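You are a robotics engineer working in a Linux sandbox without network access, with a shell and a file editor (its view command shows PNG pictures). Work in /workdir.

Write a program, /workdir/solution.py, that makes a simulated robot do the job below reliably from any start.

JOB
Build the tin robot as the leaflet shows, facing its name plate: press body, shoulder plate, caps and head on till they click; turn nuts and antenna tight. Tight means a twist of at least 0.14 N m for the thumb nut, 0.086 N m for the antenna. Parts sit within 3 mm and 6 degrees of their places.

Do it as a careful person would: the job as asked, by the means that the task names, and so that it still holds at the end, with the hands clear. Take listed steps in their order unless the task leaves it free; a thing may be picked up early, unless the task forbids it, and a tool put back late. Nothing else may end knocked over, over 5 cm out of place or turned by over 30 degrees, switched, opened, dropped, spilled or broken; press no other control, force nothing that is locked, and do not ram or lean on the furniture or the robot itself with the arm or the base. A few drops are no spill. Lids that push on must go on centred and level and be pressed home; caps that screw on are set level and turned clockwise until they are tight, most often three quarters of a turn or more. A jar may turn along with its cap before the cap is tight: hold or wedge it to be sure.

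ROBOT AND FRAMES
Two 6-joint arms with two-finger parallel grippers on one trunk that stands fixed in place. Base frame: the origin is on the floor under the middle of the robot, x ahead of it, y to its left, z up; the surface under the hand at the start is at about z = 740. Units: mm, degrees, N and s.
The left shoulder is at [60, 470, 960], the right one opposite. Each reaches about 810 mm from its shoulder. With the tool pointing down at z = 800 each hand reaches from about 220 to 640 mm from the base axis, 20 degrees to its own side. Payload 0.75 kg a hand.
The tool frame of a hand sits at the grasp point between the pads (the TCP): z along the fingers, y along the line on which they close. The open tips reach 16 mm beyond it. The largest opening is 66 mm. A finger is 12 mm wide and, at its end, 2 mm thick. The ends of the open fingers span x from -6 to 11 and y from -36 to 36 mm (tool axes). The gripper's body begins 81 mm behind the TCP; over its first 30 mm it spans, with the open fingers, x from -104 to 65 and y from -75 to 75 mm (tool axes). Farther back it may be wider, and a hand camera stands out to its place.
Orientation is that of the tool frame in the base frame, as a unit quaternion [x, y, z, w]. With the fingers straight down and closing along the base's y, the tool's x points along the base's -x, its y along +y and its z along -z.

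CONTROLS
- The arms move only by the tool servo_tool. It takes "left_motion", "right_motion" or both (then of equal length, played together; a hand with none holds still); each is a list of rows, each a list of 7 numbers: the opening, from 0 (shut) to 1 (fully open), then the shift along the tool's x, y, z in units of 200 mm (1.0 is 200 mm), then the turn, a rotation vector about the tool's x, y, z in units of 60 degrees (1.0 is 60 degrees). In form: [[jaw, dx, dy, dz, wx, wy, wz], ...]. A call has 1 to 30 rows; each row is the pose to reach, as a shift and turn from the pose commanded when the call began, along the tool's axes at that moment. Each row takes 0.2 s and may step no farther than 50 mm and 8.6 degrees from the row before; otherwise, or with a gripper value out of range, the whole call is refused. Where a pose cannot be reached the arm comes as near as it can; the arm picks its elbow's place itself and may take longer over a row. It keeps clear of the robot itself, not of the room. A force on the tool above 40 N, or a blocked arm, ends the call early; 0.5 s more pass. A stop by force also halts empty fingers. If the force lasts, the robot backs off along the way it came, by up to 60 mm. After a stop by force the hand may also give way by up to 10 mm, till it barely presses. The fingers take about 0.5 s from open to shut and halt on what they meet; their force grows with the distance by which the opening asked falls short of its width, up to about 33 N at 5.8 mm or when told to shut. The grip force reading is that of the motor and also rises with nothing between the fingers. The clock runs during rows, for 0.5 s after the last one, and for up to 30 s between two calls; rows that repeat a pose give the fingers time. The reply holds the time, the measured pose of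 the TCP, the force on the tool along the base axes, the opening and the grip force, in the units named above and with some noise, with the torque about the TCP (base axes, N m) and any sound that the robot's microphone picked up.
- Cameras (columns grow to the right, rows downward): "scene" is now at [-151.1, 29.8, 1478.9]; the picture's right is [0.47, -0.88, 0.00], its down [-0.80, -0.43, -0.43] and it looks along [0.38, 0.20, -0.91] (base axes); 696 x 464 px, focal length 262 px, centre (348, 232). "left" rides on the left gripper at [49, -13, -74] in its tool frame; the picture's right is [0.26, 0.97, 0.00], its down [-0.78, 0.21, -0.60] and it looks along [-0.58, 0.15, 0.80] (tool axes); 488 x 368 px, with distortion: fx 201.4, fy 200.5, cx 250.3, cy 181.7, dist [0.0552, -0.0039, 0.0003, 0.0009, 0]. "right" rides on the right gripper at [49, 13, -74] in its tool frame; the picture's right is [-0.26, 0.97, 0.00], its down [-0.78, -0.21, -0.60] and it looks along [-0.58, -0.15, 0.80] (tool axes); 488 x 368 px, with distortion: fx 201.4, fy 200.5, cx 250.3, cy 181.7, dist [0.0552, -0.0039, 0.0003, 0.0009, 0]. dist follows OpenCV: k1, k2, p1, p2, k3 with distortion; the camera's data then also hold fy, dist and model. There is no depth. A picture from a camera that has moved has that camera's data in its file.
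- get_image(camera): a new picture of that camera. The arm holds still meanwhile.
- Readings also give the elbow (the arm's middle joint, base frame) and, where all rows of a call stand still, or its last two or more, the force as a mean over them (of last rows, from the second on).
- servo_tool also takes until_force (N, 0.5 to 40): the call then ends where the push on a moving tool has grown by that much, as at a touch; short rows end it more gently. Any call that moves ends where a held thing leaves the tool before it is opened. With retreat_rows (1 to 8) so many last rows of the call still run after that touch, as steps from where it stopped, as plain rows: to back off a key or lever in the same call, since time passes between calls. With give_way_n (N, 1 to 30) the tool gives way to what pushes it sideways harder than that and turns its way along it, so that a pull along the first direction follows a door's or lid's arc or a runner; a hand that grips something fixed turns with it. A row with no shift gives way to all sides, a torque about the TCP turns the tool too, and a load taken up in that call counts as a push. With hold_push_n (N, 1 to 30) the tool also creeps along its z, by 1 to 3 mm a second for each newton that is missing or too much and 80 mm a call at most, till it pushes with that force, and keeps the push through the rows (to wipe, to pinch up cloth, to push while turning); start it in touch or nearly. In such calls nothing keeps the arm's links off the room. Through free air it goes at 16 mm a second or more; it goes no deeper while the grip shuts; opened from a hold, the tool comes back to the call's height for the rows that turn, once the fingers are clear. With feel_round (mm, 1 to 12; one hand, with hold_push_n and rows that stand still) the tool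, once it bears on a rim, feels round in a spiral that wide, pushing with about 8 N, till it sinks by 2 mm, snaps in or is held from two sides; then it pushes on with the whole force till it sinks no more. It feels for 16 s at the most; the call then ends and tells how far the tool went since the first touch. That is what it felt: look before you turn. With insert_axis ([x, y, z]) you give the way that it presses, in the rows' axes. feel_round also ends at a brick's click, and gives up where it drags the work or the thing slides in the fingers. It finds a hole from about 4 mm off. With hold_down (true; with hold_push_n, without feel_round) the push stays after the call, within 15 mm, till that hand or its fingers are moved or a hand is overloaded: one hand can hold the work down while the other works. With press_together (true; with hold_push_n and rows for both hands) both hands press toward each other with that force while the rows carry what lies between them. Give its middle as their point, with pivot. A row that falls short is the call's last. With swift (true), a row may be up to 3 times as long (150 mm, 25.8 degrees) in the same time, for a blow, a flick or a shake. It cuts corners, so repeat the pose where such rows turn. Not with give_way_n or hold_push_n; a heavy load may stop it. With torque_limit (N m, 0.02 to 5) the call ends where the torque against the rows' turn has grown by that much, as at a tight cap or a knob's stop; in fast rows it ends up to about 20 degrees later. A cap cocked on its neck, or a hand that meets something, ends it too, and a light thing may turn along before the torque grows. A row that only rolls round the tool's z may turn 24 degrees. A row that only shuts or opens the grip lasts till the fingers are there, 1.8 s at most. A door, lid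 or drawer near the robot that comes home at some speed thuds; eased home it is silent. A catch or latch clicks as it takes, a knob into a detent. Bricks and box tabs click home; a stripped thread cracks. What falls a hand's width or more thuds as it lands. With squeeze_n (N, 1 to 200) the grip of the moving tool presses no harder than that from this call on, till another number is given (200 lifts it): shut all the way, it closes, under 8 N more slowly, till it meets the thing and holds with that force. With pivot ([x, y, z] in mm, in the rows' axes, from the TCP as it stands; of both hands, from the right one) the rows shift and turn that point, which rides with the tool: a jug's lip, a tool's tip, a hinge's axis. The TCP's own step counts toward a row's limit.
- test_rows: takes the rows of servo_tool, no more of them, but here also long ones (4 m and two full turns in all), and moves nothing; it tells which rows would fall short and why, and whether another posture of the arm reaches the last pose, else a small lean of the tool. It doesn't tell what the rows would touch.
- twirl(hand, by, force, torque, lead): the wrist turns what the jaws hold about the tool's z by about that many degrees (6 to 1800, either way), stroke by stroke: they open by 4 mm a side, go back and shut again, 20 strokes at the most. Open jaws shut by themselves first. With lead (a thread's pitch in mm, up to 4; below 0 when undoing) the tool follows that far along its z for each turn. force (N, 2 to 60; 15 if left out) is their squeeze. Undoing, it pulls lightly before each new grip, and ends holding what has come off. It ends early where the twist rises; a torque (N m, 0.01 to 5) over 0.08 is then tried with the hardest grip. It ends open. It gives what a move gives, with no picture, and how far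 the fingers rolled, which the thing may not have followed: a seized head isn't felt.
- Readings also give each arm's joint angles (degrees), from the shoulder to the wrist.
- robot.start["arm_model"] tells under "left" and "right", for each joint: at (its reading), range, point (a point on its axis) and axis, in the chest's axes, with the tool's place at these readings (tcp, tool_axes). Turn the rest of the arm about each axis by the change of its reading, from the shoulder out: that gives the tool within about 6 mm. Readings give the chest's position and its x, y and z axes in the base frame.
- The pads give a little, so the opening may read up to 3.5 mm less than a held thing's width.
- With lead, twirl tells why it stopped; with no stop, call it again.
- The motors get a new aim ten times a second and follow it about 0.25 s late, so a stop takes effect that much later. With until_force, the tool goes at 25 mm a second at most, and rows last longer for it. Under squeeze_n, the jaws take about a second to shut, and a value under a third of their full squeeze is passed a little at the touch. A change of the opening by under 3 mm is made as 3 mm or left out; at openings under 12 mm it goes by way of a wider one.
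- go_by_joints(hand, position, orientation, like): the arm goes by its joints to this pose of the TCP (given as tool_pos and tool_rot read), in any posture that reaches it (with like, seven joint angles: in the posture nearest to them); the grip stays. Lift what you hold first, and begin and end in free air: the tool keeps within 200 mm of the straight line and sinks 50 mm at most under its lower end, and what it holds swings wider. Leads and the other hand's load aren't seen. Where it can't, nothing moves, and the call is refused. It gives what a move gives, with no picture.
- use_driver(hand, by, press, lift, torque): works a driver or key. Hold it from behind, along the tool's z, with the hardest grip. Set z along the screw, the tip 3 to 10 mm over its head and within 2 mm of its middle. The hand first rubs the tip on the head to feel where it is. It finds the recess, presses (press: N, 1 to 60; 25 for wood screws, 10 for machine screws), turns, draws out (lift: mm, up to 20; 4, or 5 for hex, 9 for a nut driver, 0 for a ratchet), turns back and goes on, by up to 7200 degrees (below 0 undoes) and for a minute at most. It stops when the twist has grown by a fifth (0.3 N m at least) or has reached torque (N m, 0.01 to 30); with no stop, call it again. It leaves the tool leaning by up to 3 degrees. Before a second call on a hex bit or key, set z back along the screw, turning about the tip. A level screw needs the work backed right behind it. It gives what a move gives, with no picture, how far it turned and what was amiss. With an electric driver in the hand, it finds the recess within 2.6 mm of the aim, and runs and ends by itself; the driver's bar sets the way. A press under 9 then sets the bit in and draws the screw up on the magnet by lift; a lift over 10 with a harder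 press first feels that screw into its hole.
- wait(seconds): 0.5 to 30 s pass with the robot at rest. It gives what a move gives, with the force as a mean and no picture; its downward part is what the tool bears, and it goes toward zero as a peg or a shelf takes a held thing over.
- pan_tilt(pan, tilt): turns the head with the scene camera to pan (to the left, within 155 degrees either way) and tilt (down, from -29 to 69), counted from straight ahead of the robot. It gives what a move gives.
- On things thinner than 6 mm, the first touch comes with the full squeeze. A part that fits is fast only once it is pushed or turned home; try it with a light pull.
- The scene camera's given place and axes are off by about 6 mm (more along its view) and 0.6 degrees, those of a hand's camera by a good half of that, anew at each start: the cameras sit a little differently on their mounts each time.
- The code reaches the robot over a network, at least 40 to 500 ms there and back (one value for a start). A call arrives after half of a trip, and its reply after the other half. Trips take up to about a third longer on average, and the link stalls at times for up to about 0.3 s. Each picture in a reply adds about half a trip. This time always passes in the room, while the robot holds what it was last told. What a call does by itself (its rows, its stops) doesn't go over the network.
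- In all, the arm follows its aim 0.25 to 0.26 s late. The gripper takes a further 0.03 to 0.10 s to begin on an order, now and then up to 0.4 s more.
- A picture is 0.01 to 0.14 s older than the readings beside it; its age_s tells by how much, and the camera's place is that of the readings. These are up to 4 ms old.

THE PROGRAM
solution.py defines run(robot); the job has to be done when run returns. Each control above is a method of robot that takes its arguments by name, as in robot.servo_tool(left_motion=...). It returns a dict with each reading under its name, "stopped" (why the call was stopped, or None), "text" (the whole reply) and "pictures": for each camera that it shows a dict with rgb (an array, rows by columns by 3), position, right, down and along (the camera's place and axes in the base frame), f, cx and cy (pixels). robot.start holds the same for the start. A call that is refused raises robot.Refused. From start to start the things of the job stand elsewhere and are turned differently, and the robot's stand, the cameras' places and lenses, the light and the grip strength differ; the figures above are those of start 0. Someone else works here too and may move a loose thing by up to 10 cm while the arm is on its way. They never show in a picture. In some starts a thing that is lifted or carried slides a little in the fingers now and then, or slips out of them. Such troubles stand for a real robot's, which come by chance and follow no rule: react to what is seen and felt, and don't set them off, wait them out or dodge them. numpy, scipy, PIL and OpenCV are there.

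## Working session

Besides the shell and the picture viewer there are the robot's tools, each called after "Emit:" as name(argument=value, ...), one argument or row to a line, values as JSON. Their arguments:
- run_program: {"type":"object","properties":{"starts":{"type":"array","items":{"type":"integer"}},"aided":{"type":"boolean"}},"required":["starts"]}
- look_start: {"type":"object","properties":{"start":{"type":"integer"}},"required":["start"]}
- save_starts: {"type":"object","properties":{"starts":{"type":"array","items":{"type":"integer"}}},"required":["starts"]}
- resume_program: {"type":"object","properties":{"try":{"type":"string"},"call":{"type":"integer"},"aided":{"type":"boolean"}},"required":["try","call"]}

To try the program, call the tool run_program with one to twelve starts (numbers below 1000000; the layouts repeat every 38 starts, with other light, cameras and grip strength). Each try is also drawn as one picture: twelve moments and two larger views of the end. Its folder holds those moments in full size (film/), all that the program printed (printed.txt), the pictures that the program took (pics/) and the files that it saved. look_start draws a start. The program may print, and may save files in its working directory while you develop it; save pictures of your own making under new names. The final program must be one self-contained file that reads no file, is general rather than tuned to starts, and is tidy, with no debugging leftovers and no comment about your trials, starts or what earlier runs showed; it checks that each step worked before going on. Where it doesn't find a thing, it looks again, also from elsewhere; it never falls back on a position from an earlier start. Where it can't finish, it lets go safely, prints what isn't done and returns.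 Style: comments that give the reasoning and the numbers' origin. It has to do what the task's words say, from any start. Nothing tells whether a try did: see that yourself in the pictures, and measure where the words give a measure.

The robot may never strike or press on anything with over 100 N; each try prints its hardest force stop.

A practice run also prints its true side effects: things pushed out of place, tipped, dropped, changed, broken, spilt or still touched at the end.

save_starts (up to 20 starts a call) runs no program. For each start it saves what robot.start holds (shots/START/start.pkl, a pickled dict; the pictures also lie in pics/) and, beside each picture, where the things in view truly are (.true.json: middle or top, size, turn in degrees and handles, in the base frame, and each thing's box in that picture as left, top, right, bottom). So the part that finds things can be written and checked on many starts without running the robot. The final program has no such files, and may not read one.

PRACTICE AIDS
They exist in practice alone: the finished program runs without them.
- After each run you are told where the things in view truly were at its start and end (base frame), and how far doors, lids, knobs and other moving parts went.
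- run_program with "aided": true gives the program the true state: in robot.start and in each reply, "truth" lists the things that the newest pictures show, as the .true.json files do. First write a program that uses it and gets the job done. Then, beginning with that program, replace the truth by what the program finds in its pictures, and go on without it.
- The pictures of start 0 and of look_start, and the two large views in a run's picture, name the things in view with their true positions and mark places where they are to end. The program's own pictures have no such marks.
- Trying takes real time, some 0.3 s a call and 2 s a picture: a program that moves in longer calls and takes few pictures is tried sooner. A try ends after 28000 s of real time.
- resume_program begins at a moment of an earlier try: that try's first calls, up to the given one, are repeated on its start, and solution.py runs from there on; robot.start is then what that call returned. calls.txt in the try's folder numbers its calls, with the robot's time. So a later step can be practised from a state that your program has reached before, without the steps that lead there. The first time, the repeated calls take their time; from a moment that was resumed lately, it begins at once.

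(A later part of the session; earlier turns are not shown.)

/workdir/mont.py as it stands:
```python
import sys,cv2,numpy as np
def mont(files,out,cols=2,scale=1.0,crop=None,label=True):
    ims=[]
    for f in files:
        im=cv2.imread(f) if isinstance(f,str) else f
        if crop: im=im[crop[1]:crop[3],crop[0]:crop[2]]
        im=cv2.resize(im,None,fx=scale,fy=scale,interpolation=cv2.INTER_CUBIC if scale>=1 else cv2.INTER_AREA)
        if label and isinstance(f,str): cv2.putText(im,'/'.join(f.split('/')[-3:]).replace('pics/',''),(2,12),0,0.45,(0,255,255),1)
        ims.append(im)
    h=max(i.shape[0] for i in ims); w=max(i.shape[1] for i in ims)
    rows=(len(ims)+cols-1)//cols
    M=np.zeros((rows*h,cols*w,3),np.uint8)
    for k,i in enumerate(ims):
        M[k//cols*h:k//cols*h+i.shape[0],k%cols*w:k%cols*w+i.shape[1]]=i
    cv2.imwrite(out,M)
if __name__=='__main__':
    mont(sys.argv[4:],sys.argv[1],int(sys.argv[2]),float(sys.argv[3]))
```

View /workdir/v/a.png

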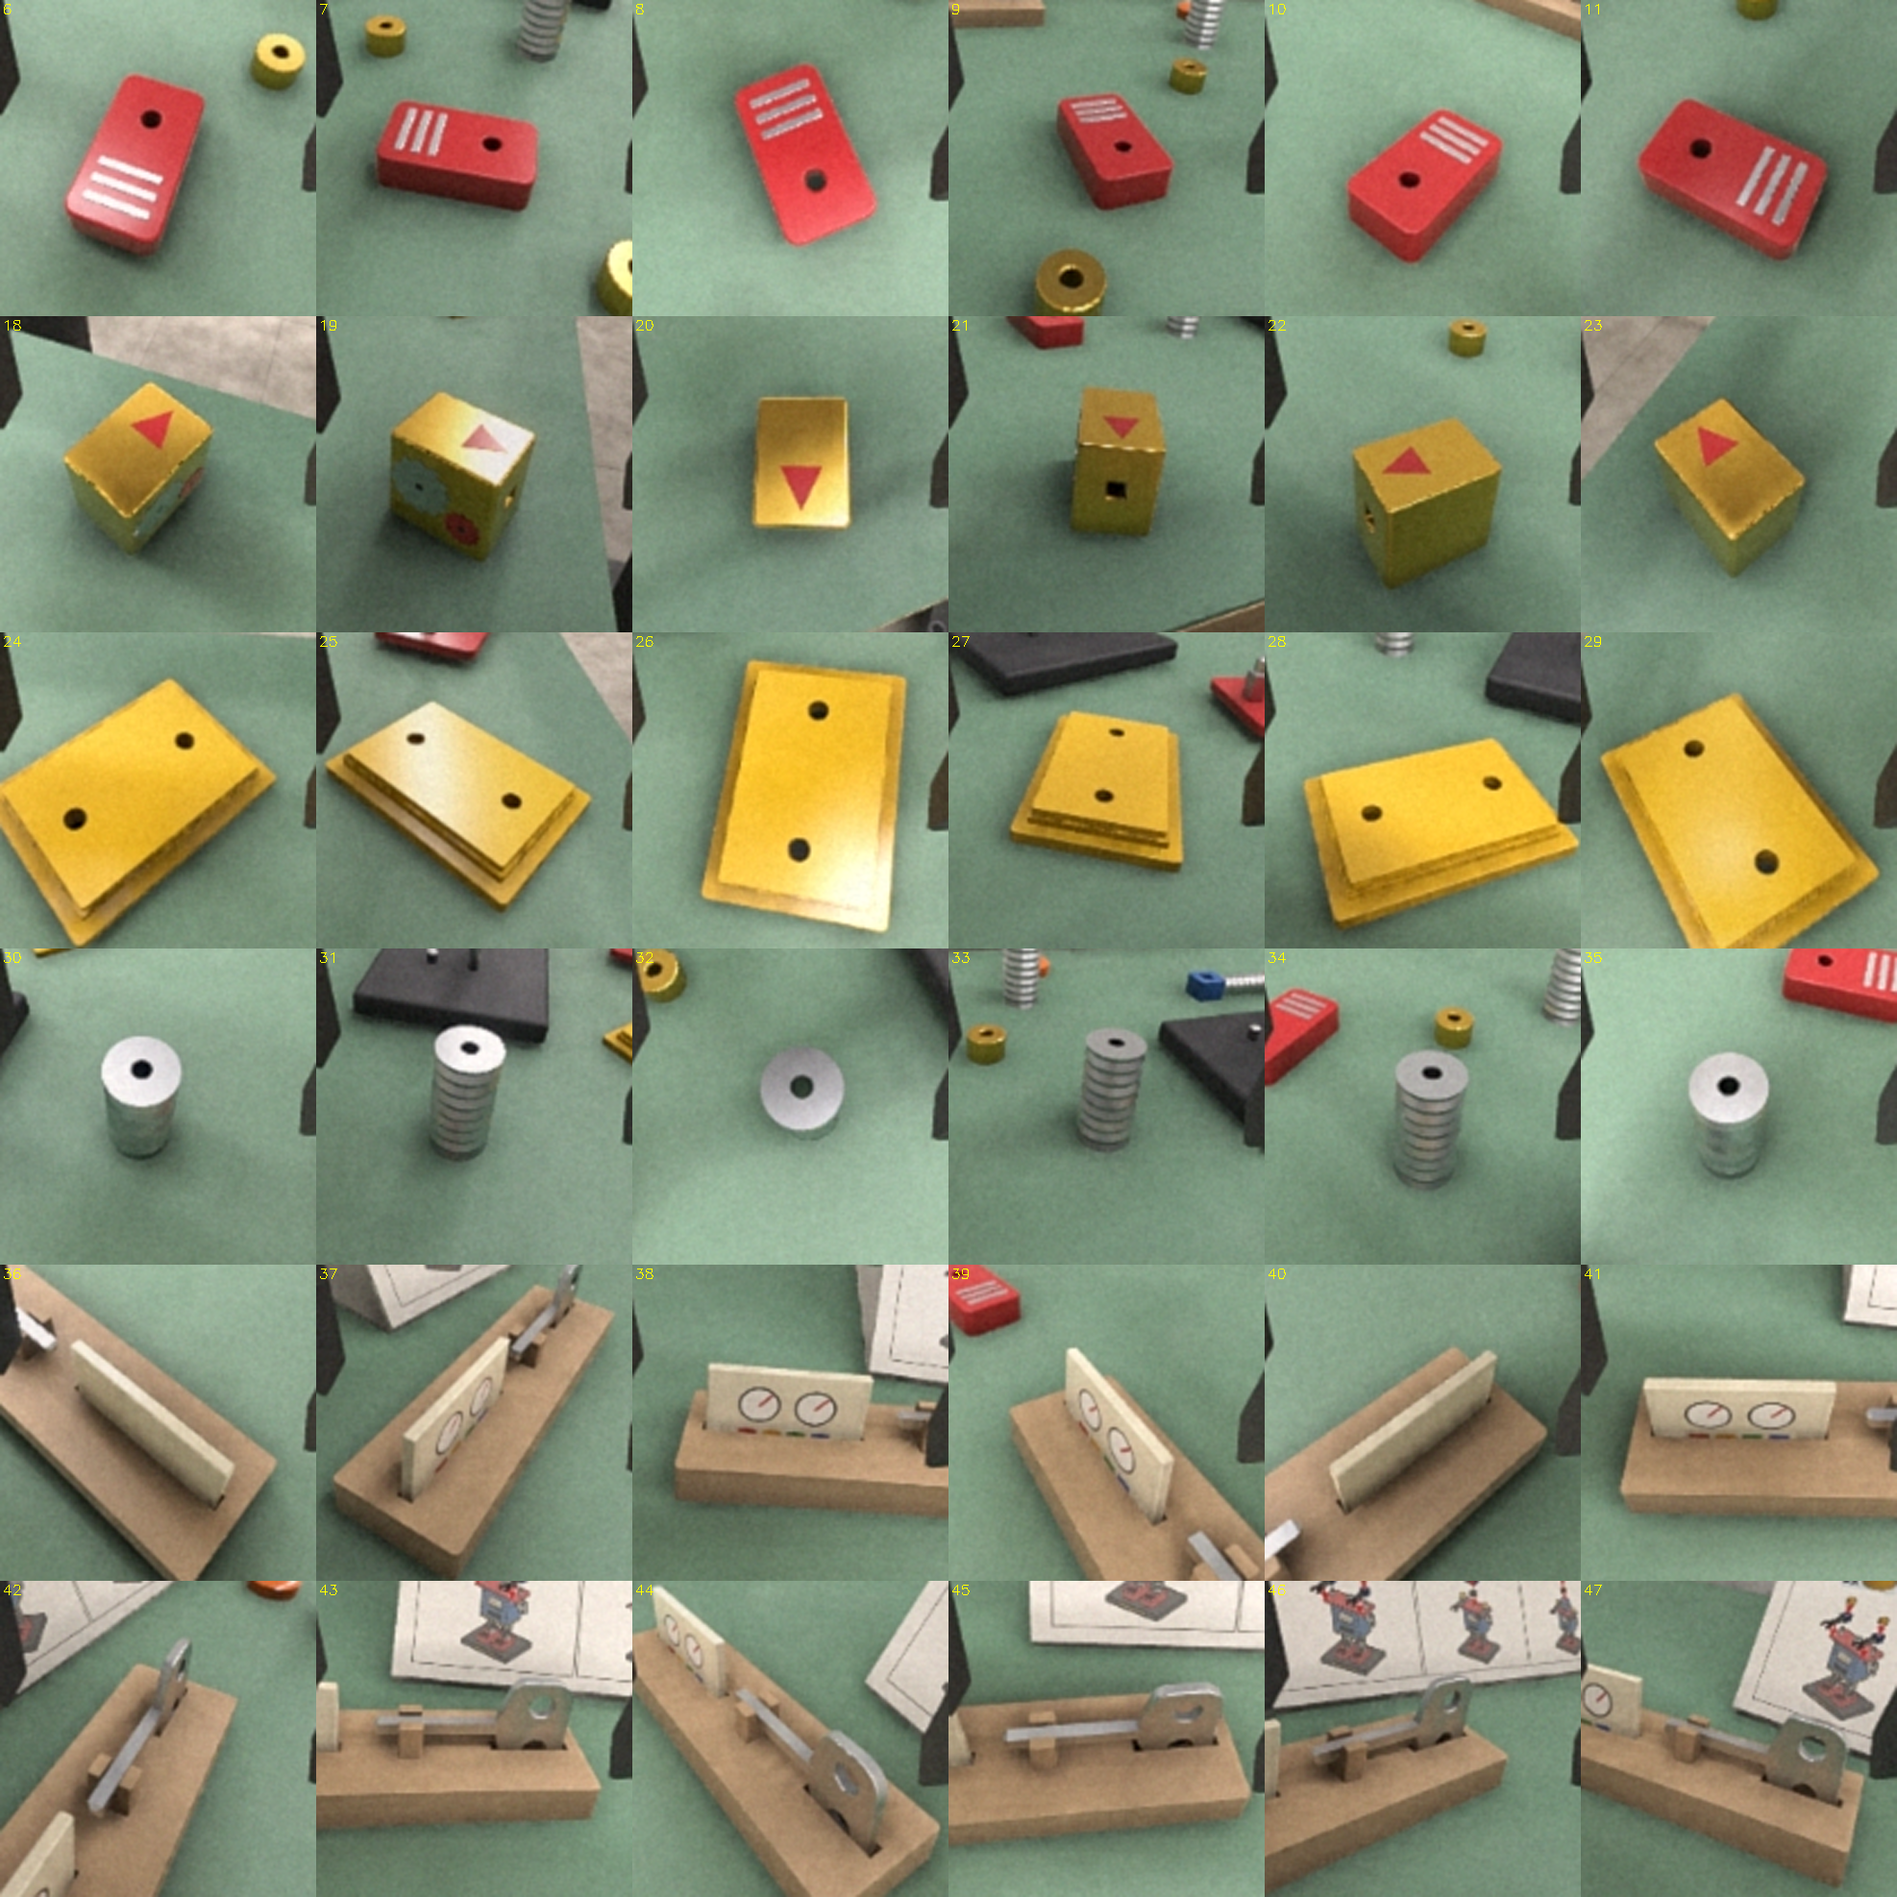

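View /workdir/v/b.png

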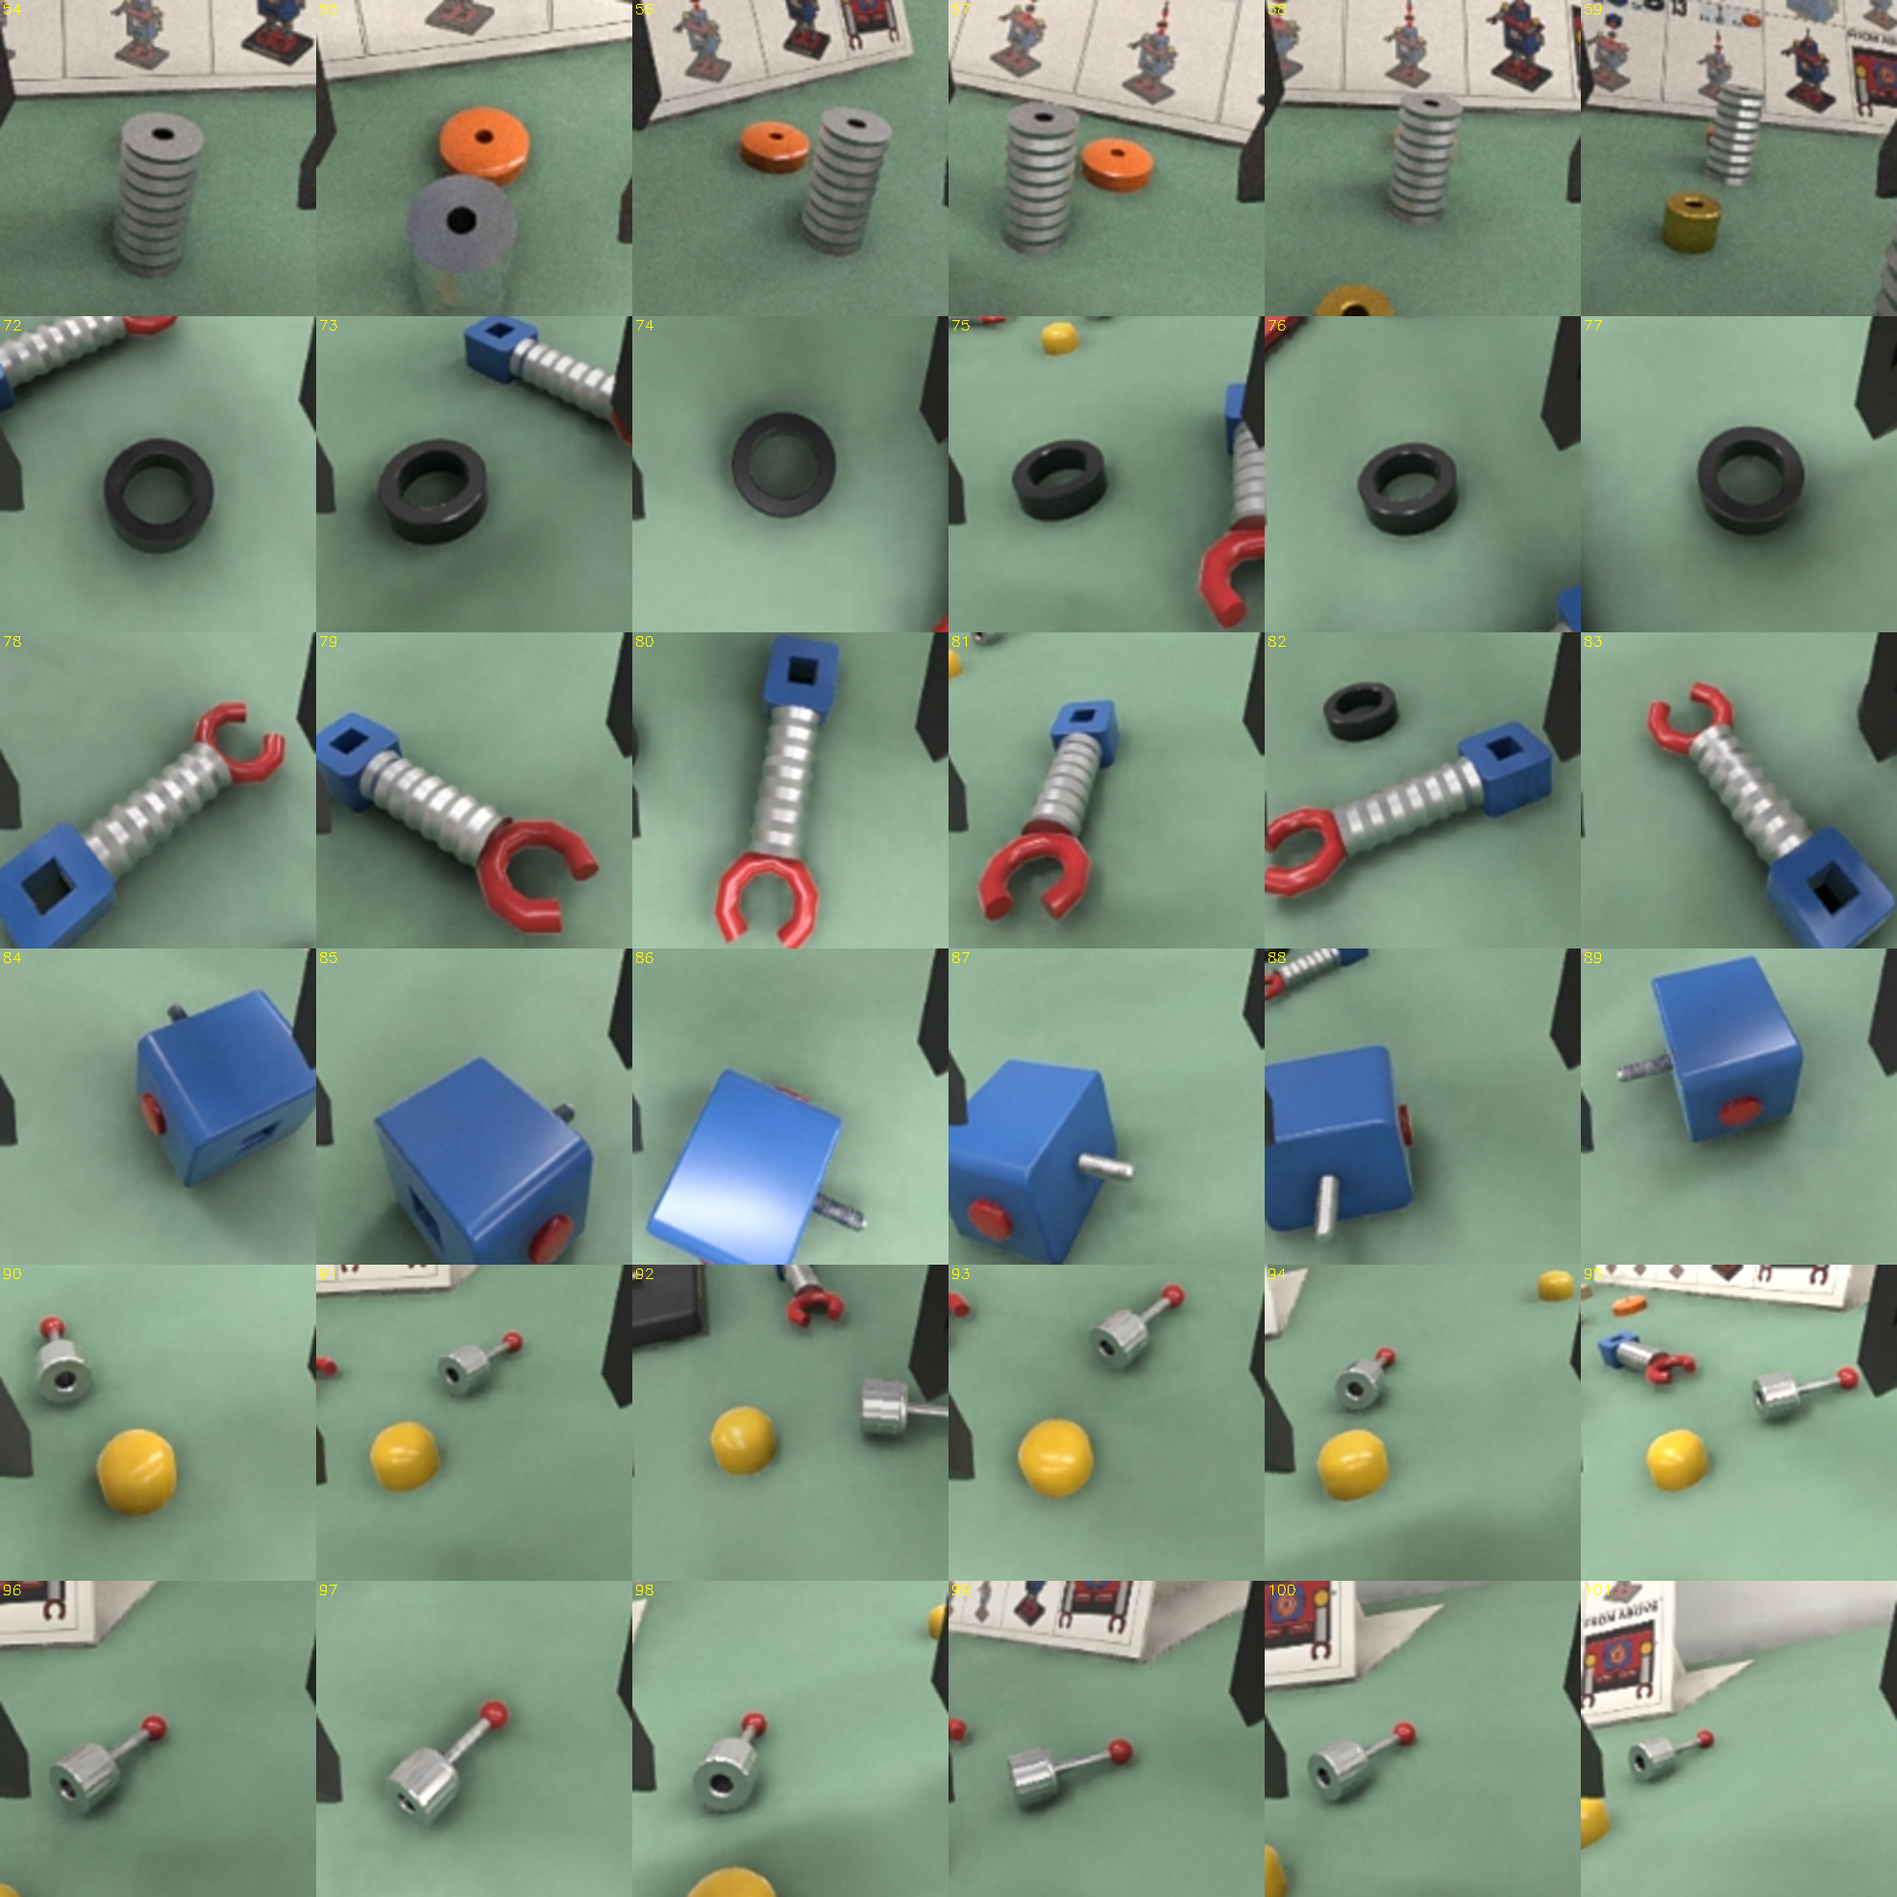

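```bash
mkdir -p /workdir/src; cd /workdir; cat > src/a_geom.py <<'E'
import math

import cv2
import numpy as np
from scipy.spatial.transform import Rotation

# ---------------------------------------------------------------------------
# Poses: 4 x 4 matrices in mm; angles in degrees unless a name says otherwise.
# ---------------------------------------------------------------------------

X, Y, Z = np.eye(3)
RAD = math.pi / 180


def unit(v):
    return np.asarray(v, float) / (np.linalg.norm(v) + 1e-12)


def wrap(angle):
    return (angle + 180) % 360 - 180


def shift(x=0.0, y=0.0, z=0.0):
    T = np.eye(4)
    T[:3, 3] = x, y, z
    return T


def turn(axis, angle):
    T = np.eye(4)
    T[:3, :3] = cv2.Rodrigues(unit(axis) * (angle * RAD))[0]
    return T


def pose(position, axes):
    T = np.eye(4)
    T[:3, :3] = axes[:3, :3]
    T[:3, 3] = position
    return T


def inv(T):
    return pose(-T[:3, :3].T @ T[:3, 3], T[:3, :3].T)


def apply(T, points):
    return np.asarray(points, float) @ T[:3, :3].T + T[:3, 3]


def from_step(d):
    """The pose for six numbers: a shift in mm and a rotation vector in degrees."""
    return pose(d[:3], cv2.Rodrigues(np.asarray(d[3:], float) * RAD)[0])


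def to_step(T):
    return np.r_[T[:3, 3], Rotation.from_matrix(T[:3, :3]).as_rotvec(degrees=True)]


def adjoint(T):
    """Carries a small step from the frame T into the frame that T is given in."""
    R = T[:3, :3]
    A = np.zeros((6, 6))
    A[:3, :3] = A[3:, 3:] = R
    A[:3, 3:] = np.cross(T[:3, 3], R.T).T * RAD
    return A


def blend(A, B, t):
    return A @ from_step(t * to_step(inv(A) @ B))


def heading(v):
    return math.degrees(math.atan2(v[1], v[0]))


def angle_between(a, b):
    return math.degrees(math.acos(np.clip(unit(a) @ unit(b), -1, 1)))


# ---------------------------------------------------------------------------
# Shapes: a part is a union of convex solids, with flat marks on their faces.
# ---------------------------------------------------------------------------

def circle(r, n=24):
    a = (np.arange(n) + 0.5) * 2 * math.pi / n
    # The polygon is a little larger than the circle, so that their mean widths agree.
    return np.c_[np.cos(a), np.sin(a)] * r * (math.pi / n) / math.sin(math.pi / n)


def rect(w, d, r=0.0):
    signs = [(1, 1), (-1, 1), (-1, -1), (1, -1)]
    if r <= 0:
        return np.array(signs) * [w / 2, d / 2]
    return np.array([[sx * (w / 2 - r) + r * math.cos(a), sy * (d / 2 - r) + r * math.sin(a)]
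                     for k, (sx, sy) in enumerate(signs) for a in (k * 90 + np.array([0, 30, 60, 90])) * RAD])


class Solid:
    """A convex solid, lofted through level outlines: [(z, points), ...] from the bottom up."""

    def __init__(self, levels, colour, at=np.eye(4), crease=1.0, outline=1.0, hides=True):
        self.colour, self.crease, self.outline, self.hides = colour, crease, outline, hides
        V = apply(at, np.concatenate([np.c_[p, np.full(len(p), z)] for z, p in levels]))
        m, n = len(levels), len(levels[0][1])
        faces = [[i * n + k, i * n + (k + 1) % n, (i + 1) * n + (k + 1) % n, (i + 1) * n + k]
                 for i in range(m - 1) for k in range(n)]
        faces += [list(range(n))[::-1], list(range((m - 1) * n, m * n))]
        self.vertices, self.faces = V, faces
        self.normals = np.array([unit(np.cross(V[f], V[f[1:] + f[:1]]).sum(0)) for f in faces])
        self.offsets = (V @ self.normals.T).max(0)
        sides = {}
        for j, f in enumerate(faces):
            for a, b in zip(f, f[1:] + f[:1]):
                sides.setdefault((min(a, b), max(a, b)), []).append(j)
        self.ends = V[np.array(list(sides))]
        self.sides = np.array(list(sides.values()))
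        self.sharp = (self.normals[self.sides[:, 0]] * self.normals[self.sides[:, 1]]).sum(1) < math.cos(50 * RAD)
        self.centre = (V.min(0) + V.max(0)) / 2
        self.radius = np.linalg.norm(V - self.centre, axis=1).max()

    def entry(self, eye, points, margin):
        """Where the lines from the eye (0) through the points (1) enter the solid; inf if they miss it."""
        out = np.full(len(points), np.inf)
        rays = points - eye
        along = rays @ (self.centre - eye) / (rays * rays).sum(1)
        near = np.linalg.norm(eye + along[:, None] * rays - self.centre, axis=1) < self.radius + max(margin, 0)
        if near.any():
            room = self.offsets + margin - self.normals @ eye
            rate = rays[near] @ self.normals.T
            t = room / np.where(np.abs(rate) < 1e-9, 1e-9, rate)
            enter = np.where(rate <= -1e-9, t, 0).max(1)
            leave = np.where(rate > -1e-9, t, np.inf).min(1)
            out[near] = np.where(enter < leave, enter, np.inf)
        return out


class Mark:
    """A hole or a printed figure on a face: a convex outline in the x-y plane of `at`, seen from +z."""

    def __init__(self, points, colour, at, weight=1.0):
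        self.colour, self.weight, self.normal = colour, weight, at[:3, 2]
        self.vertices = apply(at, np.c_[points, np.zeros(len(points))])
        self.ends = np.stack([self.vertices, np.roll(self.vertices, -1, 0)], 1)
        self.centre = self.vertices.mean(0)


def box(w, d, z0, z1, colour, x=0.0, y=0.0, corner=0.0, bevel=0.0, at=np.eye(4), **kw):
    """A box with rounded upright corners. A rounded edge is drawn as the sharp one that looks most like it."""
    cut = 0.2 * bevel
    outline = rect(w - 2 * cut, d - 2 * cut, corner) + [x, y]
    return Solid([(z0 + cut, outline), (z1 - cut, outline)], colour, at, **kw)


def lathe(profile, colour, x=0.0, y=0.0, n=24, at=np.eye(4), **kw):
    return Solid([(z, circle(r, n) + [x, y]) for z, r in profile], colour, at, **kw)


def rod(diameter, z0, z1, colour, x=0.0, y=0.0, **kw):
    return lathe([(z0, diameter / 2), (z1, diameter / 2)], colour, x, y, **kw)


def ball(diameter, z, colour, **kw):
    a = np.array([-75, -45, -15, 15, 45, 75]) * RAD
    return lathe(list(zip(z + 0.51 * diameter * np.sin(a), 0.51 * diameter * np.cos(a))), colour, n=12, **kw)


class Shape:
    def __init__(self, *items):
        self.solids = [s for s in items if isinstance(s, Solid)]
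        self.marks = [s for s in items if isinstance(s, Mark)]
        self.vertices = np.concatenate([s.vertices for s in self.solids])
        self.low, self.high = self.vertices.min(0), self.vertices.max(0)
        self.centre = (self.low + self.high) / 2
        self.radius = np.linalg.norm(self.vertices - self.centre, axis=1).max()

    def edges(self, eye):
        """The edges that face the eye: ends, a point on their inner side, weights and inner colours."""
        ends, inner, weights, colours = [], [], [], []
        for s in self.solids:
            facing = (s.normals @ eye > s.offsets)[s.sides]
            w = np.where(facing[:, 0] != facing[:, 1], s.outline, np.where(facing.all(1) & s.sharp, s.crease, 0))
            ends.append(s.ends[w > 0])
            weights.append(w[w > 0])
            inner.append(np.tile(s.centre, (len(ends[-1]), 1)))
            colours += [s.colour] * len(ends[-1])
        for m in self.marks:
            if m.weight and unit(eye - m.centre) @ m.normal > 0.2:
                ends.append(m.ends)
                weights.append(np.full(len(m.ends), m.weight))
                inner.append(np.tile(m.centre, (len(m.ends), 1)))
                colours += [m.colour] * len(m.ends)
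        return np.concatenate(ends), np.concatenate(inner), np.concatenate(weights), np.array(colours)
E
cat > vw2.py <<'E'
import pickle,cv2,numpy as np,sys
from mont import mont
V=pickle.load(open('runs/006_start4/views.pkl','rb'))
import colorsys
for i in (8,74): 
    im=V[i]['pic']['rgb']; print(im.dtype,im[100,200:300:4].tolist())
mont([V[8]['pic']['rgb'][:,:,::-1].copy(),V[74]['pic']['rgb'][:,:,::-1].copy()],'v/a.png',2,2)
E
python3 vw2.py
```

```text
uint8 [[167, 194, 167], [167, 195, 168], [161, 189, 162], [158, 184, 159], [157, 183, 158], [154, 178, 154], [155, 177, 155], [151, 179, 152], [149, 172, 148], [143, 165, 145], [143, 166, 144], [144, 169, 147], [146, 174, 152], [148, 174, 151], [151, 176, 153], [150, 179, 155], [153, 185, 159], [154, 182, 157], [156, 183, 160], [159, 187, 162], [158, 190, 163], [156, 188, 160], [160, 193, 165], [163, 195, 167], [156, 187, 161]]
uint8 [[128, 154, 133], [132, 158, 137], [138, 165, 144], [141, 169, 146], [142, 170, 148], [146, 175, 151], [148, 177, 152], [148, 177, 153], [150, 179, 155], [147, 176, 153], [147, 177, 152], [149, 179, 155], [151, 179, 156], [149, 178, 155], [151, 179, 156], [151, 180, 155], [152, 181, 156], [154, 182, 158], [156, 185, 161], [154, 183, 159], [155, 185, 160], [154, 183, 159], [153, 183, 159], [155, 185, 161], [155, 185, 161]]
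```

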